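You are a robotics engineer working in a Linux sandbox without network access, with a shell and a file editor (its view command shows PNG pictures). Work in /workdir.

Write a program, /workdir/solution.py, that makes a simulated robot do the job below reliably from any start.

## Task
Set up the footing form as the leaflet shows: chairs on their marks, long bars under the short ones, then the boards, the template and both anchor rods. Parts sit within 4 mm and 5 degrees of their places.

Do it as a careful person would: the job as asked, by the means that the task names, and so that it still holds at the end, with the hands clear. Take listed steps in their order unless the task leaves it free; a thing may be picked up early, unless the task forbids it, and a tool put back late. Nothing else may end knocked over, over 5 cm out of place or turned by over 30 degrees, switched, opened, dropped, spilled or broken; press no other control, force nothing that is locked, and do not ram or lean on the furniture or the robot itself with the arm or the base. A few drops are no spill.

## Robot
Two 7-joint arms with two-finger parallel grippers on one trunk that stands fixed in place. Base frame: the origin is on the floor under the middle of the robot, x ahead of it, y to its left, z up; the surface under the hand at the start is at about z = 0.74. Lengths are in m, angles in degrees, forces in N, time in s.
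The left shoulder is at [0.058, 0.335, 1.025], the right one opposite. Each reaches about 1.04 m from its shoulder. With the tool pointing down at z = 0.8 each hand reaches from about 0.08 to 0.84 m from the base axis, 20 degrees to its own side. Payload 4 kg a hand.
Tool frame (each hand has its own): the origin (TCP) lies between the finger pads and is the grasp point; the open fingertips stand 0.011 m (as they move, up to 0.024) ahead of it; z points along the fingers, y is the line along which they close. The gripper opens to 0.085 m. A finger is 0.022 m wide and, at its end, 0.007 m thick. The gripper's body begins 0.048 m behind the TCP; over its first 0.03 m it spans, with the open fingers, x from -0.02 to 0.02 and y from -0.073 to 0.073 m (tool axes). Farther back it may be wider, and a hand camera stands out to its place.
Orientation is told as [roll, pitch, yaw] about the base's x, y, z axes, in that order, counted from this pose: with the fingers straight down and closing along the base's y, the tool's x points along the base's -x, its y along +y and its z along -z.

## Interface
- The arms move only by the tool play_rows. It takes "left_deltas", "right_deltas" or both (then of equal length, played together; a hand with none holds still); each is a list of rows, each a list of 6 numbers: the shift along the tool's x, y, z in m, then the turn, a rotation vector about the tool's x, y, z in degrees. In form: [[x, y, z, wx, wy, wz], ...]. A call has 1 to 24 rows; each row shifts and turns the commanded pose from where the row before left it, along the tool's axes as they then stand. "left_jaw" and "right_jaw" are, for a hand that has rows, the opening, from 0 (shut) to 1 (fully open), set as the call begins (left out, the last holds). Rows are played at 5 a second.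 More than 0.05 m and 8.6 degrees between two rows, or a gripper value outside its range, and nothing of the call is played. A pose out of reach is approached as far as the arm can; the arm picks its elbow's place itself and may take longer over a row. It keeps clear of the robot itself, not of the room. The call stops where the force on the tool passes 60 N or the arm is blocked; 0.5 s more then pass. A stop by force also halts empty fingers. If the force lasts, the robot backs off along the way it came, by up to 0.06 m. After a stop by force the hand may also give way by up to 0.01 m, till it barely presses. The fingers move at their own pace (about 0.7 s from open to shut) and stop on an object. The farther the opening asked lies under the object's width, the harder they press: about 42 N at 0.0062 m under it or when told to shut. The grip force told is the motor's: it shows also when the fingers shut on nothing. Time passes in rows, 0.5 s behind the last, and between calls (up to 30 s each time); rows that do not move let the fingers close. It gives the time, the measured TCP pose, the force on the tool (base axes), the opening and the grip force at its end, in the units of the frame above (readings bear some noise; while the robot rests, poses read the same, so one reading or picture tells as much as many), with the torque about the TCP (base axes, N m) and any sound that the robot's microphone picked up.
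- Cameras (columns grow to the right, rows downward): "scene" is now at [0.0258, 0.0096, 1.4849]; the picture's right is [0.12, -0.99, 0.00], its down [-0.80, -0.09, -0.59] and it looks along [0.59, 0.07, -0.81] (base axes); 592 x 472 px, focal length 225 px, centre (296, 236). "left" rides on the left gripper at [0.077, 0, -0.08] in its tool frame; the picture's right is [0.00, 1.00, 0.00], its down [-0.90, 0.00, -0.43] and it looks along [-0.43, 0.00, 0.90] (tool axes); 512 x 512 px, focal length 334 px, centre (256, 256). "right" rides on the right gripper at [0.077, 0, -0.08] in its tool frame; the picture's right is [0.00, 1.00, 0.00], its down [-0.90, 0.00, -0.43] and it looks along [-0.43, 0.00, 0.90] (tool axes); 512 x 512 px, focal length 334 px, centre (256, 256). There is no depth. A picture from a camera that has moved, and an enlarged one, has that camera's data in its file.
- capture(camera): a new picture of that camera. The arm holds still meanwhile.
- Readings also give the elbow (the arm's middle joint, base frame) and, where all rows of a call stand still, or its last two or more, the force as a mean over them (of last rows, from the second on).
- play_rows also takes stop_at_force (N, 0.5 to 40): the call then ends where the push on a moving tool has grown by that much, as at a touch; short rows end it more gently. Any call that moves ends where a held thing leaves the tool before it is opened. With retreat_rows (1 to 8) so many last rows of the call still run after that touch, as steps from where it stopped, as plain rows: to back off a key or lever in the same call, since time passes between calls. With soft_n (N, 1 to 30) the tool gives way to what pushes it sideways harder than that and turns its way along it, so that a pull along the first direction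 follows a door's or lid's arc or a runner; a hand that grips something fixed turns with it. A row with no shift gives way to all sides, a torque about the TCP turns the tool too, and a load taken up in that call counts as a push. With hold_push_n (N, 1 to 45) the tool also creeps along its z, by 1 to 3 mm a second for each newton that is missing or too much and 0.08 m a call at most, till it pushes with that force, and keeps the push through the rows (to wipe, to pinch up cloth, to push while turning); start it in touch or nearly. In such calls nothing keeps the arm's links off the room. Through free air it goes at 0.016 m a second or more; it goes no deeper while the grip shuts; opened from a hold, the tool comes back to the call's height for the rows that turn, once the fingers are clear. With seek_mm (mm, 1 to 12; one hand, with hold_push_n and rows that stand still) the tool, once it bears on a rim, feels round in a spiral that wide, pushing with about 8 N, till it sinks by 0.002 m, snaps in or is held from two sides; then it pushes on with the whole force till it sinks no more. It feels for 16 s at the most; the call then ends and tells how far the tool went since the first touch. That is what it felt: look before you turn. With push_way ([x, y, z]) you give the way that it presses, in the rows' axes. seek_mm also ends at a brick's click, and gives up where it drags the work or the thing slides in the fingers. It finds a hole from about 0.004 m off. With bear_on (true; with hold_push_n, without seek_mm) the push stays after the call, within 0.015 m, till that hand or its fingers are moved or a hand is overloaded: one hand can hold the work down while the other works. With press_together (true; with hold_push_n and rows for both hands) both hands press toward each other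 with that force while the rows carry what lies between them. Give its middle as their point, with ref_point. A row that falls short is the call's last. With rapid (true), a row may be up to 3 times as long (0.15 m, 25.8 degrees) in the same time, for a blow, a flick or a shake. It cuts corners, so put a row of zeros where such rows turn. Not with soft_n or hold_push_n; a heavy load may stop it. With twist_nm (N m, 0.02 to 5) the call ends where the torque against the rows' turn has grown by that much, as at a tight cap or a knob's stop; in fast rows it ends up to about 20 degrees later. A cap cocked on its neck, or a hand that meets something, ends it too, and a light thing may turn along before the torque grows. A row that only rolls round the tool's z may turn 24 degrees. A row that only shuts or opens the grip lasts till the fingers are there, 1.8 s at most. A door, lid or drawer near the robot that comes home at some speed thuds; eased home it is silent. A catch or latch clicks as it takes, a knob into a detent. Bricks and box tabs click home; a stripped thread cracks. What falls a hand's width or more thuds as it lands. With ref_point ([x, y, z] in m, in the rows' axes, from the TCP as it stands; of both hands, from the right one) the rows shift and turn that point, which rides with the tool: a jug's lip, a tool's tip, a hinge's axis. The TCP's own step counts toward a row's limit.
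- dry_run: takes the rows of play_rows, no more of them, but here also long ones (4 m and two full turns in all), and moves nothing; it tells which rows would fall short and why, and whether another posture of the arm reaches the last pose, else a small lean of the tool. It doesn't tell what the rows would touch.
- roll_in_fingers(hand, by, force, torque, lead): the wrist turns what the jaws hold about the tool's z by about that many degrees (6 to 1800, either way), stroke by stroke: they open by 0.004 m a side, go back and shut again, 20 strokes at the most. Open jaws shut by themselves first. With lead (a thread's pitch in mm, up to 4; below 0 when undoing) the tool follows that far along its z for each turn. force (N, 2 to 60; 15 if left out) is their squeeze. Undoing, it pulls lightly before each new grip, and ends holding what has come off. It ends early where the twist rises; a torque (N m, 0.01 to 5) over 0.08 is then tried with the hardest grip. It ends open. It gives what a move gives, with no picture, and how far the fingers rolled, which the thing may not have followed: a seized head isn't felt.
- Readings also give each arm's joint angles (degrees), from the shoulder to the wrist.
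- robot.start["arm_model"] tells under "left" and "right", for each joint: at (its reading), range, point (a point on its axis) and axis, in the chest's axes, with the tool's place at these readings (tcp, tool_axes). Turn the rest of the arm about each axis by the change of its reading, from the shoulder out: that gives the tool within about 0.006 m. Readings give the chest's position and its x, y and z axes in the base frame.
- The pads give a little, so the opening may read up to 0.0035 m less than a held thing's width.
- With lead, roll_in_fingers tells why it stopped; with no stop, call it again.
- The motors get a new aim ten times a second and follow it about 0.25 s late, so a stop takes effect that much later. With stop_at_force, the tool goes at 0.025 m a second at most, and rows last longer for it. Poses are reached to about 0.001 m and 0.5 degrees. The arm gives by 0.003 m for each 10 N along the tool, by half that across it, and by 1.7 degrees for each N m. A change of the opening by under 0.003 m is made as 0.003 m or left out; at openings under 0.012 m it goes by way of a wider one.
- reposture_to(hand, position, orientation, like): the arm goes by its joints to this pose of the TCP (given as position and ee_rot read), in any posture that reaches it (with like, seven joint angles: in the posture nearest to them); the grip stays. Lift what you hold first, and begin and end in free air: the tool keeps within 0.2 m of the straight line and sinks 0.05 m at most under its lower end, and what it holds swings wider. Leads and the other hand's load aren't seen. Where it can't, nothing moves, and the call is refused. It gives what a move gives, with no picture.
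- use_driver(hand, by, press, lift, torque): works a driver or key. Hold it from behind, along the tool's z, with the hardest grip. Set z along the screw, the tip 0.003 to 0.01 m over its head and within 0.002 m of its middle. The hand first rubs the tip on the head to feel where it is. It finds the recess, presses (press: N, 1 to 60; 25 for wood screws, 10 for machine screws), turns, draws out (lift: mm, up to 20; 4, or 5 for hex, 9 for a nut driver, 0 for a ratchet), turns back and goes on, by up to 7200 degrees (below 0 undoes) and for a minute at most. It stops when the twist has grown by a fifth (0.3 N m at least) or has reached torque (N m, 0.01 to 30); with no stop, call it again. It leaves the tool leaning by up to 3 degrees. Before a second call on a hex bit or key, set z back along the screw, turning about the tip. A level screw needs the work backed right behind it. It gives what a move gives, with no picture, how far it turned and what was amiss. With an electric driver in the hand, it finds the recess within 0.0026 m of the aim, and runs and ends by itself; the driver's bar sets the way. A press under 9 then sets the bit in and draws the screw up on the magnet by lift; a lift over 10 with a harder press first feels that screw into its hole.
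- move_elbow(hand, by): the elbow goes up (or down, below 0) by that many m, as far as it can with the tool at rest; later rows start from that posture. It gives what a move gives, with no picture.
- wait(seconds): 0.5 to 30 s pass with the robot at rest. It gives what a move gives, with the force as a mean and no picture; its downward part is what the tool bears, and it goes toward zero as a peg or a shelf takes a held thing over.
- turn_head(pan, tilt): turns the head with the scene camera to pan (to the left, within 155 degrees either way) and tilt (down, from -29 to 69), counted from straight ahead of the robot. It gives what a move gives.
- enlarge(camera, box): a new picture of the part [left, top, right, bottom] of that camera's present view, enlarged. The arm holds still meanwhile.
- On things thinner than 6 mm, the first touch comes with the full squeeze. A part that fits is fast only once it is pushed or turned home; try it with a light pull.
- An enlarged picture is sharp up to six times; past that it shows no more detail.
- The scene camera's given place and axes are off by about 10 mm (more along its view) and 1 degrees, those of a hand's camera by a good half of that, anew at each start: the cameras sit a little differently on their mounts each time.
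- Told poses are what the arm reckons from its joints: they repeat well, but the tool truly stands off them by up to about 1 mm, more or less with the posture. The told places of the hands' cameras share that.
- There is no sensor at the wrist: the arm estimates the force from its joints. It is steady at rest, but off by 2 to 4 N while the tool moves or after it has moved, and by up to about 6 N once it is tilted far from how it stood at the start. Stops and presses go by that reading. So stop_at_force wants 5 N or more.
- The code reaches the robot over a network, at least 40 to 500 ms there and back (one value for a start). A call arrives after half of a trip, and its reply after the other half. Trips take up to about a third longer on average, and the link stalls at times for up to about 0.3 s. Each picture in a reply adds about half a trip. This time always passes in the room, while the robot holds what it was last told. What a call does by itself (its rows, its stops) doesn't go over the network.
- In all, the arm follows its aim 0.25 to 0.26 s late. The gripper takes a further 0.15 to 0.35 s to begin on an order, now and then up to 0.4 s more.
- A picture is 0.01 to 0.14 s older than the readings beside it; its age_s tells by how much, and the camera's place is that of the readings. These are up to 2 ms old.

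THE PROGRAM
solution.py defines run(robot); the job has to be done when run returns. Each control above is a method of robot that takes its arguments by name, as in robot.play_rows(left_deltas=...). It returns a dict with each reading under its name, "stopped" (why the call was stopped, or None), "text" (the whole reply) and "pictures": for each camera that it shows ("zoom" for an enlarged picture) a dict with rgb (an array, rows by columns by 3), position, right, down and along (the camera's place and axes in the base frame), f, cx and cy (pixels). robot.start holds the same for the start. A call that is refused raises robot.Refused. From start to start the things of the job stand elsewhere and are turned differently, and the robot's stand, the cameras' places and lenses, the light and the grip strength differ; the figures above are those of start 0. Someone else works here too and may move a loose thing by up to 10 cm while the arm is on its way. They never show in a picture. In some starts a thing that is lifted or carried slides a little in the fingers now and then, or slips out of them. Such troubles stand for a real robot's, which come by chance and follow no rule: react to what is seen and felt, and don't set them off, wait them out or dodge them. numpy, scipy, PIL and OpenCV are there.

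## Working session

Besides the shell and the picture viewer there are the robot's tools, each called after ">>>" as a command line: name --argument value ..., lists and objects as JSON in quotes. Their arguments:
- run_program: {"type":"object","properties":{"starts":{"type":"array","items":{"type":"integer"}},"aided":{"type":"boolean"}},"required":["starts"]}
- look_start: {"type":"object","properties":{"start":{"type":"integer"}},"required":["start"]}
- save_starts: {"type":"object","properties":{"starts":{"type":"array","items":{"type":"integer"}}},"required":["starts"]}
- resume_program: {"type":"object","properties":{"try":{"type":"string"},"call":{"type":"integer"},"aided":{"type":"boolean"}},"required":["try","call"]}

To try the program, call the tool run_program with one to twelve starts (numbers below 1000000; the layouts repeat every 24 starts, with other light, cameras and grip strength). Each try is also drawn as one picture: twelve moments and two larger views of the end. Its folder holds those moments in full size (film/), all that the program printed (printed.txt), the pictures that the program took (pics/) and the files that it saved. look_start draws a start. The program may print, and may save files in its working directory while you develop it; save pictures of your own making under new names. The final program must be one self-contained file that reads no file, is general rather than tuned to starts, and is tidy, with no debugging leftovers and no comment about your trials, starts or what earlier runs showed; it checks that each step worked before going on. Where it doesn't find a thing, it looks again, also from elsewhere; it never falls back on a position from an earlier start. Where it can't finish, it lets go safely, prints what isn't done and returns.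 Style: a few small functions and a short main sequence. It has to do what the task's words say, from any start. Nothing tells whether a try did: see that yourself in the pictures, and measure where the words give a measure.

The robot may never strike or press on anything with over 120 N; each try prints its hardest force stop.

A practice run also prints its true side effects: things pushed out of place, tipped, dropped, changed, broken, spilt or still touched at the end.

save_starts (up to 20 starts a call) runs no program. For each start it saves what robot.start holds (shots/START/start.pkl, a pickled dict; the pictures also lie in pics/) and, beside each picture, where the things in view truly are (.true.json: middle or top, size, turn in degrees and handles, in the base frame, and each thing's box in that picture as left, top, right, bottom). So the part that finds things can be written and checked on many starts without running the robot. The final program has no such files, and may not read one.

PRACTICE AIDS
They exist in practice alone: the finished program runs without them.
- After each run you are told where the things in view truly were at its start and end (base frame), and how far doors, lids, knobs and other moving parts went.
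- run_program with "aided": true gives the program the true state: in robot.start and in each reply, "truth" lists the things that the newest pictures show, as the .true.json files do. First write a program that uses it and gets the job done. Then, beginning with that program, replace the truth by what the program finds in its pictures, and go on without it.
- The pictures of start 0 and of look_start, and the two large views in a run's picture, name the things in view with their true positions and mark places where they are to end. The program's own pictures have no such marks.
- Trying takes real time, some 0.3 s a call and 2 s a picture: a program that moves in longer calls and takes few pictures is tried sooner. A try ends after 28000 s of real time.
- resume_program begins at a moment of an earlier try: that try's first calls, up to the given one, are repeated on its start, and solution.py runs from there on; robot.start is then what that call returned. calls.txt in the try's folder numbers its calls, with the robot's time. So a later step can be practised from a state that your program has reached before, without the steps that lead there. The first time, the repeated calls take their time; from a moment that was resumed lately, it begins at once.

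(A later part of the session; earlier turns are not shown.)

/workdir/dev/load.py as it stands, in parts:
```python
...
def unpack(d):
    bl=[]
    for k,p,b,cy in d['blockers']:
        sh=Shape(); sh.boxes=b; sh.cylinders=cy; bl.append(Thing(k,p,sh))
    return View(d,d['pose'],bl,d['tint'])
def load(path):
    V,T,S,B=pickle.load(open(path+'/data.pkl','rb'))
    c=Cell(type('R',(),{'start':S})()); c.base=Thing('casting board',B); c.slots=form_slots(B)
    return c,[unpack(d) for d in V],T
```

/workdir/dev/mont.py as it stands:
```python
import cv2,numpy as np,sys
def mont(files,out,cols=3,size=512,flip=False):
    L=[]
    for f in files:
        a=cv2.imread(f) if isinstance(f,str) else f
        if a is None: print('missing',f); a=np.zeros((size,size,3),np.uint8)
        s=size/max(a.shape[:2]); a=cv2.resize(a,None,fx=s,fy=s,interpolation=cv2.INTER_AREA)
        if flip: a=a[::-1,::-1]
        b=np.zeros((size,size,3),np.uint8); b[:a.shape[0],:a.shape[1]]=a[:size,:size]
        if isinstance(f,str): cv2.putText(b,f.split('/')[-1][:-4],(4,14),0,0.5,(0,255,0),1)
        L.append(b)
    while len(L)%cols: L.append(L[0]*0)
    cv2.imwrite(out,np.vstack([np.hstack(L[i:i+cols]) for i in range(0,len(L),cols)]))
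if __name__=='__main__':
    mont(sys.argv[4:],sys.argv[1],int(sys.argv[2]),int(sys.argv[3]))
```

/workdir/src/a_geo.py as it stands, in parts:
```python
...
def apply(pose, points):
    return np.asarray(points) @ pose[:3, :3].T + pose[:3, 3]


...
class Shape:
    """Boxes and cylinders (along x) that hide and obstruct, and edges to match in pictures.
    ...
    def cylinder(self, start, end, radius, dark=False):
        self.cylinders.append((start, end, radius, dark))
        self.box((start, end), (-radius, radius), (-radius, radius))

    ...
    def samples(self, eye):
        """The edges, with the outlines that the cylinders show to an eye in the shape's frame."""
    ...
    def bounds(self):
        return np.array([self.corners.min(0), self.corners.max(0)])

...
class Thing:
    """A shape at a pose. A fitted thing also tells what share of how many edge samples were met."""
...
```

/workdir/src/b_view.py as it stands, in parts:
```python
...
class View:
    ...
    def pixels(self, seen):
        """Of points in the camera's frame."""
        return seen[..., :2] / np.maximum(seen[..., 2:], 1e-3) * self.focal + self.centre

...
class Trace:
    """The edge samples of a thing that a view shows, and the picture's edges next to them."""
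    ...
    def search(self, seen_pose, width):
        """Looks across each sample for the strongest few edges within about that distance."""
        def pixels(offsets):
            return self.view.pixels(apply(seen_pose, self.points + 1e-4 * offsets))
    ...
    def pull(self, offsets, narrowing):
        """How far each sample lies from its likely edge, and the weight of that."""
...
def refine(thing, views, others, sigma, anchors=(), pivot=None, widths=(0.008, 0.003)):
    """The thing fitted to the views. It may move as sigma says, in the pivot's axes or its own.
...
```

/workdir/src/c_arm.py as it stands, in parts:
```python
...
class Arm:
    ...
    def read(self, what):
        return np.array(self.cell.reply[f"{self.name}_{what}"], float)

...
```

```bash
cd /workdir && cat dev/build.sh dev/common.py dev/tail.py dev/t7.py dev/load.py dev/collect2.py; ls runs; ls runs/011_start24 | head -40
```

```text
#!/bin/sh
cd /workdir && cat src/*.py "$@" > solution.py && python3 -m pyflakes solution.py 2>/dev/null; python3 -c "import ast;ast.parse(open('/workdir/solution.py').read())"

NAMES={'bar chair':'chair','long rebar':'long bar','short rebar':'short bar','short form board':'short board','long form board':'long board','anchor template':'template','anchor rod':'rod','footing leaflet':'leaflet'}
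def err(t,T):
    c=t.middle; m=[x for x in T if NAMES.get(x['name'],x['name'])==t.kind]
    if not m: return f'{t.kind} {np.round(c,3)} y{yaw_of(t.pose)/DEG:.0f} s{t.share:.2f}'
    x=min(m,key=lambda x:norm(c-x['centre'])); per=90 if t.kind=='chair' else 180
    dy=(yaw_of(t.pose)/DEG-x['yaw']-(90 if t.kind=='rod' else 0)+per/2)%per-per/2
    return f"{t.kind} {np.round((c-x['centre'])*1000,1)} dy{dy:.1f} s{t.share:.2f}/{t.count}"
def overlay(v,things,s=2,others=()):
    im=cv2.resize(v.rgb[...,::-1].astype(np.uint8),None,fx=s,fy=s,interpolation=cv2.INTER_CUBIC)
    for t in things:
        sm=t.shape.samples(apply(inv(t.pose),v.eye))
        if not len(sm): continue
        P=apply(t.pose,sm[:,:3]); P=P[v.sees(P,[*things,*others])]
        for p in v.project(P): cv2.circle(im,tuple((((p+.5)*s-.5)*16).astype(int)),6*s,(0,255,0),-1,cv2.LINE_AA,4)
    return im
def pack(v): return dict(rgb=v.rgb.astype(np.uint8),f=v.focal,cx=v.centre[0]+.5,cy=v.centre[1]+.5,pose=v.pose,tint=v.tint,blockers=[(b.kind,b.pose,b.shape.boxes,b.shape.cylinders) for b in v.blockers])
def show_plan(p):
    def st(s):
        h,l=heading_and_lean(s.tool); return f"c{s.cost:.1f} lean{norm(l)/DEG:.0f} tw{p.arm.twist(s.tool)/DEG:.0f} L{norm(p.arm.span(s.tool)):.3f} o{s.opening*1000:.0f}"
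    return f"{p.arm.name[0]} {p.cost:.1f} g{np.round(p.grip.tool[[0,2],3]*1000)} [{st(p.pick)}] [{st(p.place)}]"

# ---- dev instrumentation
import pickle, time, traceback
LOG=open('log.txt','w'); TRUTH={}; CELL=[]; NPIC=[0]; PICS=True
def log(*a):
    print(f"[{CELL[0].reply.get('time',0):.0f}s c{NCALL[0]}]" if CELL else '',*a,file=LOG,flush=True)
NCALL=[0]
def save(tag,views,things,others=()):
    if not PICS: return
    ims=[cv2.resize(im,(int(im.shape[1]*640/im.shape[0]),640),interpolation=cv2.INTER_AREA) for im in (overlay(v,things,2,others) for v in views)]
    NPIC[0]+=1; cv2.imwrite(f'o{NPIC[0]:03d}_{tag}.jpg',np.hstack(ims)); log('   pic',NPIC[0],tag)
def hook(owner,name,after=None,before=None):
    f=owner[name] if isinstance(owner,dict) else getattr(owner,name)
    def g(*a,**k):
        if before: before(*a,**k)
        try: r=f(*a,**k)
        except Setback as e:
            if not getattr(e,'told',0): log('SETBACK in',name,e); e.told=1
            raise
        if after: after(r,*a,**k)
        return r
    if isinstance(owner,dict): owner[name]=g
    else: setattr(owner,name,g)
G=globals(); LAST=[]; FITS=[]
def terr(t): return err(t,TRUTH['now']) if TRUTH.get('now') else f'{t.kind} {np.round(t.middle,4)} s{t.share:.2f}/{t.count}'
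hook(G,'refine',lambda r,thing,views,*a,**k:(LAST.__setitem__(slice(None),views),FITS.append(r)))
REM=[]
def after_rem(r,part,views,others,anchors,pivot,*a):
    REM.append(r)
    if len(REM)==1 and PICS:
        d=[pack(v) for v in views]
        for x in d: x['rgb']=cv2.imencode('.png',x['rgb'])[1]
        pk=lambda L:[(t.kind,t.pose) for t in L]
        pickle.dump((d,pk([part]),pk(others),pk(anchors),pivot,TRUTH.get('now')),open(f'm{NPIC[0]+1:03d}.pkl','wb'))
hook(G,'remeasure',after_rem)
def clear(*a): FITS.clear(); REM.clear()
hook(G,'choose_plan',lambda r,c,part,*a:log(' plan',part.kind,part.at.round(3),show_plan(r)))
hook(G,'look_closely',lambda r,c,arm,part:(log('  look',terr(FITS[0]),f'moved {r*1000:.1f}'),save('look',LAST,c.loose(),c.things())),clear)
def after_track(r,c,arm):
    log('  track',terr(r),'fits',len(FITS),'inhand',np.round((arm.load.pose@inv(HELD[0])@frame((0,0,.015)))[:3,3]*1000-(0,0,15),1),np.round(turn_of(arm.load.pose@inv(HELD[0]))/DEG,1),'open',arm.read('opening')); save('track',LAST,[r,c.base,*c.placed()],c.things())
hook(G,'track',after_track,clear)
hook(G,'inspect',lambda r,c,arm,part,exp:(log('  inspect',terr(REM[0]),'off',np.round((inv(exp)@part.pose)[:3,3]*1000,1),np.round(turn_of(inv(exp)@part.pose)/DEG,1),'others',' '.join(f'{f.share:.2f}' for f in REM[1:])),save('inspect',LAST,[part,c.base,*c.placed()],c.things())),clear)
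hook(G,'fill',lambda r,c,slot:log('filled' if slot.part else 'NOT FILLED',slot.kind),lambda c,slot:log('FILL',slot.kind,slot.pose[:3,3].round(3)))
hook(G,'set_aside',None,lambda c,part,*a:log('ASIDE',part.kind))
hook(G,'let_go',None,lambda c,arm,o:log('  let go at',np.round((arm.pose@arm.load.pose)[:3,3],4),'F',arm.read('force')))
HELD=[0]
hook(G,'set_down'); hook(G,'pick_up',lambda r,*a:HELD.__setitem__(0,r.arm.load.pose))
def after_play(r,arm,rows,aim,**k):
    rep=arm.cell.reply
    if not r: log('   play failed',arm.name,rep['stopped'],np.round(gap(aim,arm.told()),4),arm.read('joint angles'),arm.read('force'),rep['text'][:200].replace('\n',' '))
    if 'thud' in rep['text'] or 'sound' in rep['text']: log('   SOUND',[l for l in rep['text'].split('\n') if 'sound' in l or 'thud' in l])
hook(Arm,'play',after_play)
hook(Arm,'can_follow',lambda r,arm,goals:r or log('   dry run refuses',arm.name))
hook(Cell,'__init__',lambda r,c,robot:CELL.append(c))
def after_stock(r,c,views):
    T=list(TRUTH.get('all',{}).values())
    pickle.dump(([pack(v) for v in views],T,{k:v for k,v in c.robot.start.items() if k!='pictures'},c.base.pose),open('data.pkl','wb'))
    log('stock',len(c.parts),[f.kind for f in c.fixtures],' '.join(f'{t.share:.2f}' for t in c.parts))
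hook(Cell,'take_stock',after_stock)
_run=run
def run(robot):
    def seen(r,**k):
        NCALL[0]+=1
        if 'pictures' in r and r['pictures'] and r.get('truth'):
            TRUTH['now']=TRUTH.get('last',[])+r['truth']; TRUTH['last']=r['truth']
            for t in r['truth']: TRUTH.setdefault('all',{})[(t['name'],round(t['centre'][0],2),round(t['centre'][1],2))]=t
    for n in ('capture','enlarge','play_rows','dry_run','reposture_to','turn_head'): hook(robot,n,seen)
    t0=time.time()
    try: _run(robot)
    except Exception as e:
        log(repr(e) if isinstance(e,Setback) else traceback.format_exc()); print('EXC',repr(e))
        if LAST: save('last',LAST,FITS[-1:])
    c=CELL[0]; print('filled',sum(bool(s.part) for s in c.slots),f'real {time.time()-t0:.0f}s cpu {time.process_time():.0f}s')
exec(open('dev/load.py').read())
def set_aside(c,part,goals,later=()):
    t0=time.time(); o=c.things(but=part)
    pl=spare_places(c,part,goals,list(later)); P=plans(c.arms,part,pl,o,o) if pl else []
    print('   STAGE',part.kind,part.at.round(2),len(pl),show_plan(P[0]) if P else 'NONE',f'{time.time()-t0:.1f}s')
    if P: part.pose=on_the_bench(part.moved(P[0].place.part))
for path in sys.argv[1:]:
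    c,vs,T=load(path); t0=time.time(); c.take_stock(vs); print(path,f'{time.time()-t0:.0f}s')
    for t in c.parts:
        e=min(norm(t.middle[:2]-x['centre'][:2]) for x in T if NAMES.get(x['name'])==t.kind)
        if e>0.003 or t.share<0.75: print('  ?',err(t,T))
    if len(c.parts)<15 or len(c.fixtures)<4: print('  MISSING',[k for k in PARTS if c.missing(k)],[f.kind for f in c.fixtures]); continue
    t1=time.time()
    for slot in c.slots:
        if slot is c.slots[8]: clear_rods(c)
        t0=time.time(); goals=ways_to_place(slot.kind,slot.goal())
        part,direct=best_part(c,slot.kind,goals); o=c.things(but=part); P=plans(c.arms,part,goals,o,o)
        if not P: set_aside(c,part,goals); P=plans(c.arms,part,goals,o,o)
        if not P or P[0].cost>5: print('  ',slot.kind,show_plan(P[0]) if P else None,f'h{free_height(c,slot.kind,slot.pose):.3f} {time.time()-t0:.1f}s')
        part.pose=slot.pose; slot.part=part
    print(f'  plan {time.time()-t1:.0f}s')
import pickle,sys,glob,time
sys.path.insert(0,'/workdir/dev')
from mont import mont
for f in sorted(glob.glob('/workdir/src/*.py')): exec(compile(open(f).read(),f,'exec'))
exec(open('/workdir/dev/common.py').read())
def unpack(d):
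    bl=[]
    for k,p,b,cy in d['blockers']:
        sh=Shape(); sh.boxes=b; sh.cylinders=cy; bl.append(Thing(k,p,sh))
    return View(d,d['pose'],bl,d['tint'])
def load(path):
    V,T,S,B=pickle.load(open(path+'/data.pkl','rb'))
    c=Cell(type('R',(),{'start':S})()); c.base=Thing('casting board',B); c.slots=form_slots(B)
    return c,[unpack(d) for d in V],T

import pickle
def run(robot):
    c=Cell(robot); truth={}
    for name in ('capture','enlarge'):
        def wrapper(f):
            def g(**k):
                r=f(**k)
                for t in r.get('truth',[]): truth[(t['name'],round(t['centre'][0],2),round(t['centre'][1],2))]=t
                return r
            return g
        setattr(robot,name,wrapper(getattr(robot,name)))
    c.calibrate(); vs=c.overview()
    def pack(v): return dict(rgb=v.rgb.astype(np.uint8),f=v.focal,cx=v.centre[0]+.5,cy=v.centre[1]+.5,pose=v.pose,tint=v.tint,blockers=[(b.kind,b.pose,b.shape.boxes,b.shape.cylinders) for b in v.blockers])
    pickle.dump(([pack(v) for v in vs],list(truth.values()),{k:v for k,v in robot.start.items() if k!='pictures'},c.base.pose),open('data.pkl','wb'))
    print(len(vs))
002_start1
004_start0
005_start0
006_start0
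007_start0
008_start10
008_start13
008_start14
008_start3
008_start6
008_start9
009_start24
009_start38
010_start24
011_start24
011_start30
calls.txt
data.pkl
film
film.png
log.txt
m002.pkl
m003.pkl
m004.pkl
m006.pkl
m007.pkl
m008.pkl
m010.pkl
m011.pkl
m012.pkl
m013.pkl
m014.pkl
m016.pkl
m017.pkl
m018.pkl
m019.pkl
m021.pkl
m022.pkl
m023.pkl
m024.pkl
m025.pkl
m026.pkl
m028.pkl
m029.pkl
m030.pkl
m032.pkl
m033.pkl
m034.pkl
m036.pkl
m037.pkl
m038.pkl
m039.pkl
m041.pkl
m042.pkl
m043.pkl
m044.pkl
```

```bash
cd /workdir && cat runs/011_start24/log.txt | head -150; cat runs/011_start24/calls.txt | tail -5
```

```text
[134s c80] stock 15 ['casting board', 'leaflet', 'rod block', 'bar rest'] 0.85 0.76 0.72 0.82 0.96 0.93 0.93 0.91 0.92 0.97 0.96 0.94 0.94 0.87 0.82
[134s c80] FILL chair [0.681 0.184 0.752]
[134s c81]  plan chair [ 0.476 -0.285  0.74 ] l 0.1 g[-4. 46.] [c0.0 lean25 tw40 L0.641 o45] [c0.0 lean25 tw15 L0.513 o45]
[158s c85]   look chair [-1.1 -0.1  1.1] dy-0.4 s0.93/128 moved 3.2
[158s c85]    pic 1 look
[158s c86]  plan chair [ 0.473 -0.285  0.74 ] l 0.1 g[-4. 46.] [c0.0 lean25 tw40 L0.639 o45] [c0.0 lean25 tw15 L0.513 o45]
[174s c98]   track chair [-0.3  1.  -1.3] dy-0.6 s0.89/164 fits 1 inhand [-0.6 -0.   1.2] [-0.2  0.4  0.1] open 0.0269
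[174s c98]    pic 2 track
[176s c101]   track chair [-0.9  0.5 -2. ] dy-0.6 s0.83/162 fits 1 inhand [-0.9 -0.1  1.6] [-0.1  0.4  0.2] open 0.0269
[176s c101]    pic 3 track
[178s c103]   let go at [0.6821 0.1849 0.7517] F [-1.5 -0.4 -2.4]
[186s c111]   inspect chair [-1.8  0.1 -0.1] dy0.5 s0.88/228 off [ 0.3  0.2 -0.1] [-0.   0.1  1. ] others 
[186s c111]    pic 4 inspect
[186s c111] filled chair
[186s c111] FILL chair [0.678 0.034 0.752]
[186s c112]  plan chair [ 0.595 -0.377  0.74 ] r 0.0 g[-2. 46.] [c0.0 lean15 tw12 L0.461 o45] [c0.0 lean15 tw-36 L0.656 o45]
[197s c119]   look chair [2.1 0.7 1.2] dy-0.1 s0.92/135 moved 1.2
[197s c119]    pic 5 look
[197s c120]  plan chair [ 0.596 -0.377  0.74 ] r 0.0 g[-2. 46.] [c0.0 lean15 tw13 L0.462 o45] [c0.0 lean15 tw-36 L0.656 o45]
[212s c132]   track chair [ 1.6  1.  -0.8] dy0.7 s0.87/223 fits 1 inhand [0.2 0.5 0.6] [ 0.1  0.2 -0. ] open 0.0269
[212s c132]    pic 6 track
[214s c135]   track chair [ 2.   0.9 -0.9] dy0.6 s0.93/208 fits 1 inhand [0.1 0.7 0.7] [0.2 0.2 0.1] open 0.0269
[214s c135]    pic 7 track
[217s c137]   let go at [0.6767 0.0338 0.7513] F [ 0.3 -0.8  1.4]
[225s c144]   inspect chair [0.8 0.7 0.1] dy2.2 s0.87/310 off [-0.   1.8  0.1] [ 0.  -0.1  1.7] others 0.77
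[225s c144]    pic 8 inspect
[225s c144] NOT FILLED chair
[225s c144] FILL chair [0.678 0.034 0.752]
[225s c145]    dry run refuses left
[225s c146]  plan chair [0.676 0.034 0.752] r 0.0 g[-2. 46.] [c0.0 lean15 tw-34 L0.653 o45] [c0.0 lean15 tw-36 L0.656 o45]
[230s c150]   look chair [ 1.4 -0.1  1. ] dy0.2 s0.86/122 moved 1.1
[230s c150]    pic 9 look
[230s c151]  plan chair [0.676 0.033 0.753] r 0.0 g[-2. 46.] [c0.0 lean14 tw-36 L0.658 o45] [c0.0 lean15 tw-36 L0.656 o45]
[242s c162]   track chair [ 1.3 -0.  -1.6] dy-0.1 s0.82/222 fits 1 inhand [-0.  -0.9  1.9] [-0.2 -0.1 -0.3] open 0.0269
[242s c162]    pic 10 track
[244s c165]   track chair [ 0.9  0.1 -2.6] dy0.5 s0.88/218 fits 1 inhand [-0.6 -1.   3.1] [-0.2 -0.  -0.2] open 0.0269
[244s c165]    pic 11 track
[246s c168]   track chair [ 0.9  0.2 -2.7] dy0.4 s0.83/222 fits 1 inhand [-0.9 -1.1  3.4] [-0.2  0.1 -0.3] open 0.0269
[246s c168]    pic 12 track
[247s c171]   track chair [ 1.3  0.9 -3. ] dy0.5 s0.83/239 fits 1 inhand [-1.2 -1.   3.6] [-0.2  0.2 -0.3] open 0.0269
[247s c171]    pic 13 track
[250s c173]   let go at [0.6772 0.0339 0.7518] F [0.6 0.3 1. ]
[258s c181]   inspect chair [0.3 0.3 0.1] dy2.2 s0.81/309 off [-0.4  0.2  0.1] [ 0.  -0.   2.7] others 0.78
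[258s c181]    pic 14 inspect
[258s c181] filled chair
[258s c181] FILL chair [0.581 0.186 0.752]
[258s c182]  plan chair [ 0.647 -0.457  0.74 ] r 0.2 g[-4. 46.] [c0.0 lean25 tw38 L0.491 o45] [c0.1 lean25 tw52 L0.650 o45]
[264s c186]   look chair [0.9 0.  1.4] dy0.6 s0.95/124 moved 1.4
[264s c186]    pic 15 look
[264s c187]  plan chair [ 0.647 -0.458  0.74 ] r 0.2 g[-4. 46.] [c0.0 lean25 tw38 L0.491 o45] [c0.1 lean25 tw52 L0.650 o45]
[281s c199]   track chair [-2.  -0.2  0.5] dy-0.7 s0.97/135 fits 1 inhand [-0.2 -1.5  0.1] [0.1 0.2 0.2] open 0.0269
[281s c199]    pic 16 track
[282s c202]   track chair [-1.5 -0.2 -0.7] dy-0.8 s0.89/135 fits 1 inhand [-0.1 -1.3  0.3] [0.1 0.3 0.3] open 0.0269
[282s c202]    pic 17 track
[284s c205]   track chair [-1.1 -0.3 -0.4] dy-0.5 s0.93/135 fits 1 inhand [-0.2 -1.4  0.3] [0.1 0.3 0.3] open 0.0269
[284s c205]    pic 18 track
[286s c207]   let go at [0.5804 0.1863 0.7517] F [0.7 1.1 2.9]
[295s c215]   inspect chair [-1.  -0.   0.1] dy0.6 s0.90/261 off [-0.2  0.4  0.1] [ 0. -0.  1.] others 0.90 0.90
[295s c215]    pic 19 inspect
[295s c215] filled chair
[295s c215] FILL chair [0.578 0.036 0.752]
[295s c216]  plan chair [ 0.852 -0.186  0.74 ] r 1.0 g[-4. 46.] [c0.6 lean35 tw55 L0.688 o45] [c0.1 lean35 tw-50 L0.506 o45]
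[302s c220]   look chair [1.1 0.6 2.1] dy0.3 s0.94/109 moved 2.1
[302s c220]    pic 20 look
[302s c221]  plan chair [ 0.853 -0.187  0.74 ] r 1.0 g[-4. 46.] [c0.7 lean35 tw54 L0.689 o45] [c0.1 lean35 tw-50 L0.506 o45]
[318s c232]   track chair [ 0.2 -0.4  1.2] dy0.7 s0.81/65 fits 1 inhand [ 0.1 -0.2 -1.1] [ 0.  -0.1 -0. ] open 0.0269
[318s c232]    pic 21 track
[321s c235]   track chair [ 0.9 -0.5  0.6] dy0.8 s0.82/65 fits 1 inhand [ 0.2 -0.3 -1.3] [ 0.   0.1 -0.1] open 0.0269
[321s c235]    pic 22 track
[322s c238]   track chair [ 0.7 -0.7  0.7] dy0.9 s0.82/65 fits 1 inhand [ 0.1 -0.2 -1.5] [ 0.1  0.3 -0.1] open 0.0269
[322s c238]    pic 23 track
[323s c241]   track chair [0.3 0.4 1.3] dy1.0 s0.83/67 fits 1 inhand [ 0.1 -0.3 -1.4] [ 0.2  0.3 -0.2] open 0.0269
[323s c241]    pic 24 track
[325s c244]   track chair [0.2 0.4 1.2] dy1.0 s0.82/67 fits 1 inhand [ 0.1 -0.2 -1.4] [ 0.2  0.3 -0.2] open 0.0269
[325s c244]    pic 25 track
[328s c246]   let go at [0.5774 0.0378 0.7531] F [0.8 0.5 3.2]
[336s c254]   inspect chair [ 0.6 -0.6  0.1] dy1.2 s0.93/294 off [1.1 0.1 0.1] [0.  0.  0.6] others 0.86 0.88 0.69
[336s c254]    pic 26 inspect
[336s c254] filled chair
[336s c254] FILL long bar [0.68  0.109 0.791]
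[336s c255]    dry run refuses left
[336s c256]  plan long bar [ 0.584 -0.216  0.756] r 1.0 g[-4. 17.] [c0.1 lean17 tw-17 L0.450 o31] [c0.9 lean18 tw55 L0.671 o31]
[344s c260]   look long bar [ 2.  -1.8 -1.6] dy0.4 s0.94/118 moved 3.7
[344s c260]    pic 27 look
[344s c261]  plan long bar [ 0.587 -0.218  0.757] r 0.7 g[-7. 17.] [c0.1 lean34 tw-18 L0.368 o31] [c0.2 lean35 tw64 L0.663 o31]
[361s c273]   track long bar [ 0.5  1.  -0.5] dy0.4 s0.84/164 fits 2 inhand [-1.2 -2.2  0. ] [ 0.3  2.4 -0.2] open 0.0124
[361s c273]    pic 28 track
[363s c276]   track long bar [-0.4  0.6 -0.3] dy1.1 s0.82/159 fits 1 inhand [-0.7 -1.  -1.8] [ 0.2  2.7 -0.1] open 0.0124
[363s c276]    pic 29 track
[368s c278]   let go at [0.6773 0.1089 0.7906] F [ 3.   1.4 -1.1]
[376s c285]   inspect long bar [ 0.2  0.4 -0.8] dy0.5 s0.93/203 off [-0.6  0.  -4.2] [-0.  -0.2 -0.5] others 0.89 0.82 0.84 0.80
[376s c285]    pic 30 inspect
[376s c285] NOT FILLED long bar
[376s c285] FILL long bar [0.68  0.109 0.791]
[376s c286]  plan long bar [0.677 0.108 0.787] r 0.7 g[-7. 17.] [c0.2 lean35 tw63 L0.661 o31] [c0.2 lean35 tw64 L0.662 o31]
[383s c290]   look long bar [ 1.   2.2 -5.1] dy0.6 s0.95/86 moved 4.7
[383s c290]    pic 31 look
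[383s c291]  plan long bar [0.678 0.11  0.783] r 0.7 g[-7. 17.] [c0.2 lean34 tw63 L0.665 o31] [c0.2 lean35 tw64 L0.662 o31]
[395s c302]   track long bar [-1.4  0.1  0.5] dy0.7 s0.63/155 fits 19 inhand [ 1.8 -0.8 -6.6] [ 0.1  0.5 -0.1] open 0.0124
[395s c302]    pic 32 track
[400s c305]   track long bar [0.1 0.3 0.4] dy0.8 s0.71/153 fits 19 inhand [ 1.  -0.2 -6.1] [ 0.1  0.6 -0.1] open 0.0124
[400s c305]    pic 33 track
[408s c307]   let go at [0.6767 0.1083 0.7907] F [ 1.  -0.4  0.4]
[417s c314]   inspect long bar [-0.3 -0.1 -0.6] dy0.9 s0.92/218 off [ 0.5  0.  -4. ] [ 0.  -0.2  0.1] others 0.86 0.87 0.81 0.82
[417s c314]    pic 34 inspect
[417s c314] NOT FILLED long bar
[417s c314] FILL long bar [0.68  0.109 0.791]
[417s c315]  plan long bar [0.677 0.109 0.787] r 0.7 g[-7. 17.] [c0.2 lean35 tw64 L0.662 o31] [c0.2 lean35 tw64 L0.661 o31]
[423s c319]   look long bar [ 1.1  2.5 -4.9] dy0.9 s0.93/89 moved 5.2
[423s c319]    pic 35 look
[423s c320]  plan long bar [0.678 0.111 0.783] r 0.7 g[-7. 17.] [c0.2 lean34 tw63 L0.666 o31] [c0.2 lean35 tw64 L0.661 o31]
[436s c331]   track long bar [ 0.6  0.7 -1.8] dy0.9 s0.74/156 fits 19 inhand [ 0.  -0.3 -3.9] [ 0.2  0.5 -0.3] open 0.0124
[436s c331]    pic 36 track
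[441s c334]   track long bar [ 0.2 -0.4 -0.6] dy0.4 s0.75/155 fits 19 inhand [-0.  -0.  -4.8] [ 0.1  0.9 -0.2] open 0.0124
[441s c334]    pic 37 track
[445s c337]   track long bar [ 0.4 -0.3 -0.8] dy0.4 s0.78/155 fits 19 inhand [-0.2 -0.1 -5. ] [ 0.1  1.  -0.2] open 0.0124
[445s c337]    pic 38 track
[453s c339]   let go at [0.6758 0.1086 0.7904] F [1.9 0.9 0.3]
[462s c346]   inspect long bar [ 0.2  0.5 -0.7] dy0.4 s0.92/218 off [ 1.5  1.3 -4. ] [-0.  -0.3 -0.3] others 0.87 0.89 0.86 0.81
[462s c346]    pic 39 inspect
[462s c346] NOT FILLED long bar
[462s c346] FILL long bar [0.58  0.111 0.791]
[462s c347]  plan long bar [0.675 0.11  0.787] r 0.6 g[-7. 17.] [c0.2 lean35 tw63 L0.659 o31] [c0.1 lean35 tw62 L0.582 o31]
[468s c351]   look long bar [ 1.1  2.6 -4.4] dy0.4 s0.95/91 moved 4.4
[468s c351]    pic 40 look
[468s c352]  plan long bar [0.676 0.112 0.784] r 0.6 g[-7. 17.] [c0.2 lean34 tw63 L0.663 o31] [c0.1 lean35 tw62 L0.582 o31]
[482s c364]   track long bar [-0.3  0.1 -1.1] dy1.0 s0.70/155 fits 19 inhand [-0.4 -0.7 -4.4] [ 0.1  0.9 -0. ] open 0.0124
[482s c364]    pic 41 track
[487s c367]   track long bar [ 0.1 -0.6 -1.5] dy1.1 s0.84/155 fits 1 inhand [-0.3 -0.5 -4.4] [ 0.1  1.  -0. ] open 0.0124
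[487s c367]    pic 42 track
[488s c370]   track long bar [ 0.1 -0.7 -1.2] dy1.1 s0.81/155 fits 1 inhand [-0.3 -0.3 -4.3] [ 0.1  1.  -0. ] open 0.0124
[488s c370]    pic 43 track
[490s c373]   track long bar [ 0.2 -0.6 -1.3] dy1.1 s0.78/155 fits 19 inhand [-0.3 -0.2 -4.4] [ 0.1  1.  -0. ] open 0.0124
[490s c373]    pic 44 track
[494s c376]   track long bar [ 0.2 -0.6 -1.3] dy1.1 s0.81/155 fits 1 inhand [-0.3 -0.2 -4.3] [ 0.2  1.  -0. ] open 0.0124
[494s c376]    pic 45 track
[499s c378]   let go at [0.5801 0.11   0.7921] F [1.  0.6 0.3]
[509s c386]   inspect long bar [-0.6 -0.2 -0.6] dy0.2 s0.92/224 off [-1.9  0.2 -4. ] [ 0.  -0.2  0.1] others 0.92 0.80 0.83 0.91
[509s c386]    pic 46 inspect
[509s c386] NOT FILLED long bar
[509s c386] FILL long bar [0.58  0.111 0.791]
[509s c387]  plan long bar [0.579 0.11  0.787] r 0.2 g[-4. 17.] [c0.1 lean15 tw54 L0.637 o31] [c0.1 lean15 tw54 L0.638 o31]
[516s c391]   look long bar [-0.5  2.1 -3.5] dy0.2 s0.84/118 moved 3.7
[516s c391]    pic 47 look
[516s c392]  plan long bar [0.58  0.112 0.784] r 0.2 g[-4. 17.] [c0.1 lean12 tw53 L0.648 o31] [c0.1 lean15 tw54 L0.638 o31]
[528s c403]   track long bar [-0.2 -0.3 -1.9] dy0.9 s0.71/182 fits 19 inhand [-1.7  0.4 -2.3] [ 0.   2.9 -0.2] open 0.0124
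[528s c403]    pic 48 track
[533s c406]   track long bar [-0.3 -0.9 -1.2] dy1.0 s0.79/177 fits 19 inhand [-1.3  0.2 -2.5] [ 0.1  2.7 -0.3] open 0.0124
[533s c406]    pic 49 track
[537s c409]   track long bar [ 0.2 -0.6 -1.6] dy0.6 s0.80/179 fits 1 inhand [-1.5  0.4 -2.6] [ 0.1  2.5 -0.3] open 0.0124
485 635.4 s play_rows
486 636.4 s play_rows
487 639.2 s play_rows
488 639.3 s capture
489 639.5 s enlarge
```

```bash
cd /workdir && sed -n '78,84p;252,256p' runs/011_start24/calls.txt; cat > dev/t9.py <<'EOF'
exec(open('dev/load.py').read())
def loadm(path):
    d,part,others,anchors,pivot,T=pickle.load(open(path,'rb'))
    for x in d: x['rgb']=cv2.imdecode(x['rgb'],1)
    mk=lambda L:[Thing(k,p) for k,p in L]
    return [unpack(x) for x in d],mk(part)[0],mk(others),mk(anchors),pivot,T
if __name__=='__main__':
  for r in (0.00635,0.006,0.0058,0.0056,0.0054):
    out=[]
    for path in sorted(glob.glob('runs/011_*/m0*.pkl')):
        try: vs,part,others,anchors,pivot,T=loadm(path)
        except Exception as e: continue
        if 'bar' not in part.kind: continue
        sh=Shape(); L=part.shape.bounds[1,0]; sh.cylinder(-L,L,r,dark=True); part.shape=sh
        f=refine(part,vs,others,(0.004,0.004,0.004,1e-4,0.03,0.03),anchors,None,(0.006,0.003,0.0015))
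        tr=Trace(vs[0],f,others); 
        if len(tr.points)<20: continue
        seen=inv(vs[0].pose)@f.pose; tr.search(seen,0.0015); miss,w=tr.pull(np.zeros(len(tr.points)),2)
        lw=abs(tr.samples[:,3])>0.7
        outw=np.sign(((vs[0].pixels(apply(seen,tr.points+1e-4*tr.samples[:,6:]))-tr.origin)*tr.normal).sum(1))
        sc=vs[0].focal/apply(seen,tr.points)[:,2]
        out.append((f.share,np.median((miss*outw/sc)[lw])*1000))
        if len(out)>=12: break
    print(r,np.round(np.mean(out,0),3),np.round([o[1] for o in out],2))
EOF
python3 dev/t9.py
```

```text
78 134.4 s enlarge
79 134.6 s enlarge
80 134.8 s enlarge
81 150.8 s dry_run
82 151.8 s play_rows
83 156.4 s play_rows
84 158.2 s play_rows
252 336.4 s play_rows
253 336.5 s capture
254 336.7 s enlarge
255 339.3 s dry_run
256 339.4 s dry_run
0.00635 [ 0.802 -0.182] [ 0.09 -0.18 -0.4   0.   -0.27 -0.39 -0.07 -0.06 -0.04 -0.42 -0.25 -0.18]
0.006 [ 0.885 -0.019] [ 0.    0.   -0.11  0.    0.   -0.01  0.    0.    0.   -0.1  -0.02  0.  ]
0.0058 [0.885 0.013] [0.   0.   0.   0.   0.   0.   0.   0.03 0.08 0.   0.02 0.03]
0.0056 [0.875 0.059] [0.   0.   0.07 0.   0.   0.   0.   0.1  0.16 0.09 0.11 0.17]
0.0054 [0.833 0.069] [0.   0.   0.11 0.   0.   0.08 0.   0.   0.07 0.22 0.1  0.26]
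```

```bash
cd /workdir && python3 - <<'EOF'
import json,glob,numpy as np
for s in range(24):
    f=glob.glob(f'shots/{s}/pics/*scene*.true.json')[0]
    T=json.load(open(f)); T=T['things'] if isinstance(T,dict) and 'things' in T else T
    if s==0: print(T[0] if isinstance(T,list) else T.keys())
    print(s,' '.join(f"{t['name'].split()[-1][:3]}:{t['centre'][2]:.3f}/{t.get('tilt',0):.0f}" for t in T if 'rod' in t['name'] or 'rebar' in t['name']), 'chairs tilt',[round(t.get('tilt',0)) for t in T if 'chair' in t['name']])
EOF
```

```text
{'name': 'casting board', 'centre': [0.63, 0.11, 0.753], 'size': [0.37, 0.315, 0.026], 'yaw': -92.0, 'tilt': 0, 'foot_top_z': [0.74, 0.766], 'box': [231, 192, 330, 260]}
0 reb:0.759/3 reb:0.759/3 reb:0.759/3 reb:0.746/0 rod:0.753/83 rod:0.753/83 chairs tilt [0, 0, 0, 0]
1 reb:0.759/3 reb:0.759/3 reb:0.759/3 reb:0.746/0 rod:0.753/83 rod:0.753/83 chairs tilt [0, 0, 0, 0]
2 reb:0.759/3 reb:0.759/3 reb:0.759/3 reb:0.759/3 rod:0.753/83 rod:0.753/83 chairs tilt [0, 0, 0, 0]
3 reb:0.759/3 reb:0.746/0 reb:0.759/3 reb:0.746/0 rod:0.753/83 rod:0.753/83 chairs tilt [0, 0, 0, 0]
4 reb:0.759/3 reb:0.759/3 reb:0.759/3 reb:0.759/3 rod:0.753/83 rod:0.753/83 chairs tilt [0, 0, 0, 0]
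5 reb:0.759/3 reb:0.759/3 reb:0.759/3 reb:0.759/3 rod:0.753/83 rod:0.753/83 chairs tilt [0, 0, 0, 0]
6 reb:0.759/3 reb:0.746/0 reb:0.759/3 reb:0.759/8 rod:0.753/83 rod:0.753/83 chairs tilt [0, 0, 0, 0]
7 reb:0.746/0 reb:0.759/3 reb:0.759/3 reb:0.759/3 rod:0.753/83 rod:0.753/83 chairs tilt [0, 0, 0, 0]
8 reb:0.759/3 reb:0.759/3 reb:0.759/3 reb:0.759/3 rod:0.753/83 rod:0.753/83 chairs tilt [0, 0, 0, 0]
9 reb:0.759/3 reb:0.759/3 reb:0.759/3 reb:0.759/3 rod:0.753/83 rod:0.753/83 chairs tilt [0, 0, 0, 0]
10 reb:0.759/3 reb:0.759/3 reb:0.759/3 reb:0.746/0 rod:0.753/83 rod:0.753/83 chairs tilt [0, 0, 0, 0]
11 reb:0.759/3 reb:0.746/0 reb:0.759/3 reb:0.759/3 rod:0.753/83 rod:0.753/83 chairs tilt [0, 0, 0, 0]
12 reb:0.759/3 reb:0.759/3 reb:0.746/0 reb:0.759/3 rod:0.754/85 rod:0.753/83 chairs tilt [0, 0, 0, 0]
13 reb:0.759/3 reb:0.759/3 reb:0.746/0 reb:0.759/3 rod:0.755/89 rod:0.753/83 chairs tilt [0, 0, 0, 0]
14 reb:0.759/3 reb:0.759/3 reb:0.759/3 reb:0.746/0 rod:0.753/83 rod:0.753/83 chairs tilt [0, 0, 0, 0]
15 reb:0.746/0 reb:0.746/0 reb:0.759/3 reb:0.759/3 rod:0.753/83 rod:0.753/83 chairs tilt [0, 0, 0, 0]
16 reb:0.759/3 reb:0.759/3 reb:0.746/0 reb:0.759/3 rod:0.753/83 rod:0.753/83 chairs tilt [0, 0, 0, 0]
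17 reb:0.759/3 reb:0.759/3 reb:0.759/3 reb:0.746/0 rod:0.753/83 rod:0.753/83 chairs tilt [0, 0, 0, 0]
18 reb:0.759/3 reb:0.759/3 reb:0.759/3 reb:0.746/0 rod:0.753/83 rod:0.753/83 chairs tilt [0, 0, 0, 0]
19 reb:0.759/3 reb:0.759/3 reb:0.759/3 reb:0.759/3 rod:0.753/83 rod:0.753/83 chairs tilt [0, 0, 0, 0]
20 reb:0.759/3 reb:0.759/3 reb:0.746/0 reb:0.759/3 rod:0.753/83 rod:0.753/83 chairs tilt [0, 0, 0, 0]
21 reb:0.759/3 reb:0.746/0 reb:0.759/3 reb:0.759/3 rod:0.753/83 rod:0.753/83 chairs tilt [0, 0, 0, 0]
22 reb:0.759/3 reb:0.759/3 reb:0.746/0 reb:0.759/3 rod:0.753/83 rod:0.753/83 chairs tilt [0, 0, 0, 0]
23 reb:0.759/3 reb:0.759/3 reb:0.759/3 reb:0.759/3 rod:0.753/83 rod:0.753/83 chairs tilt [0, 0, 0]
```

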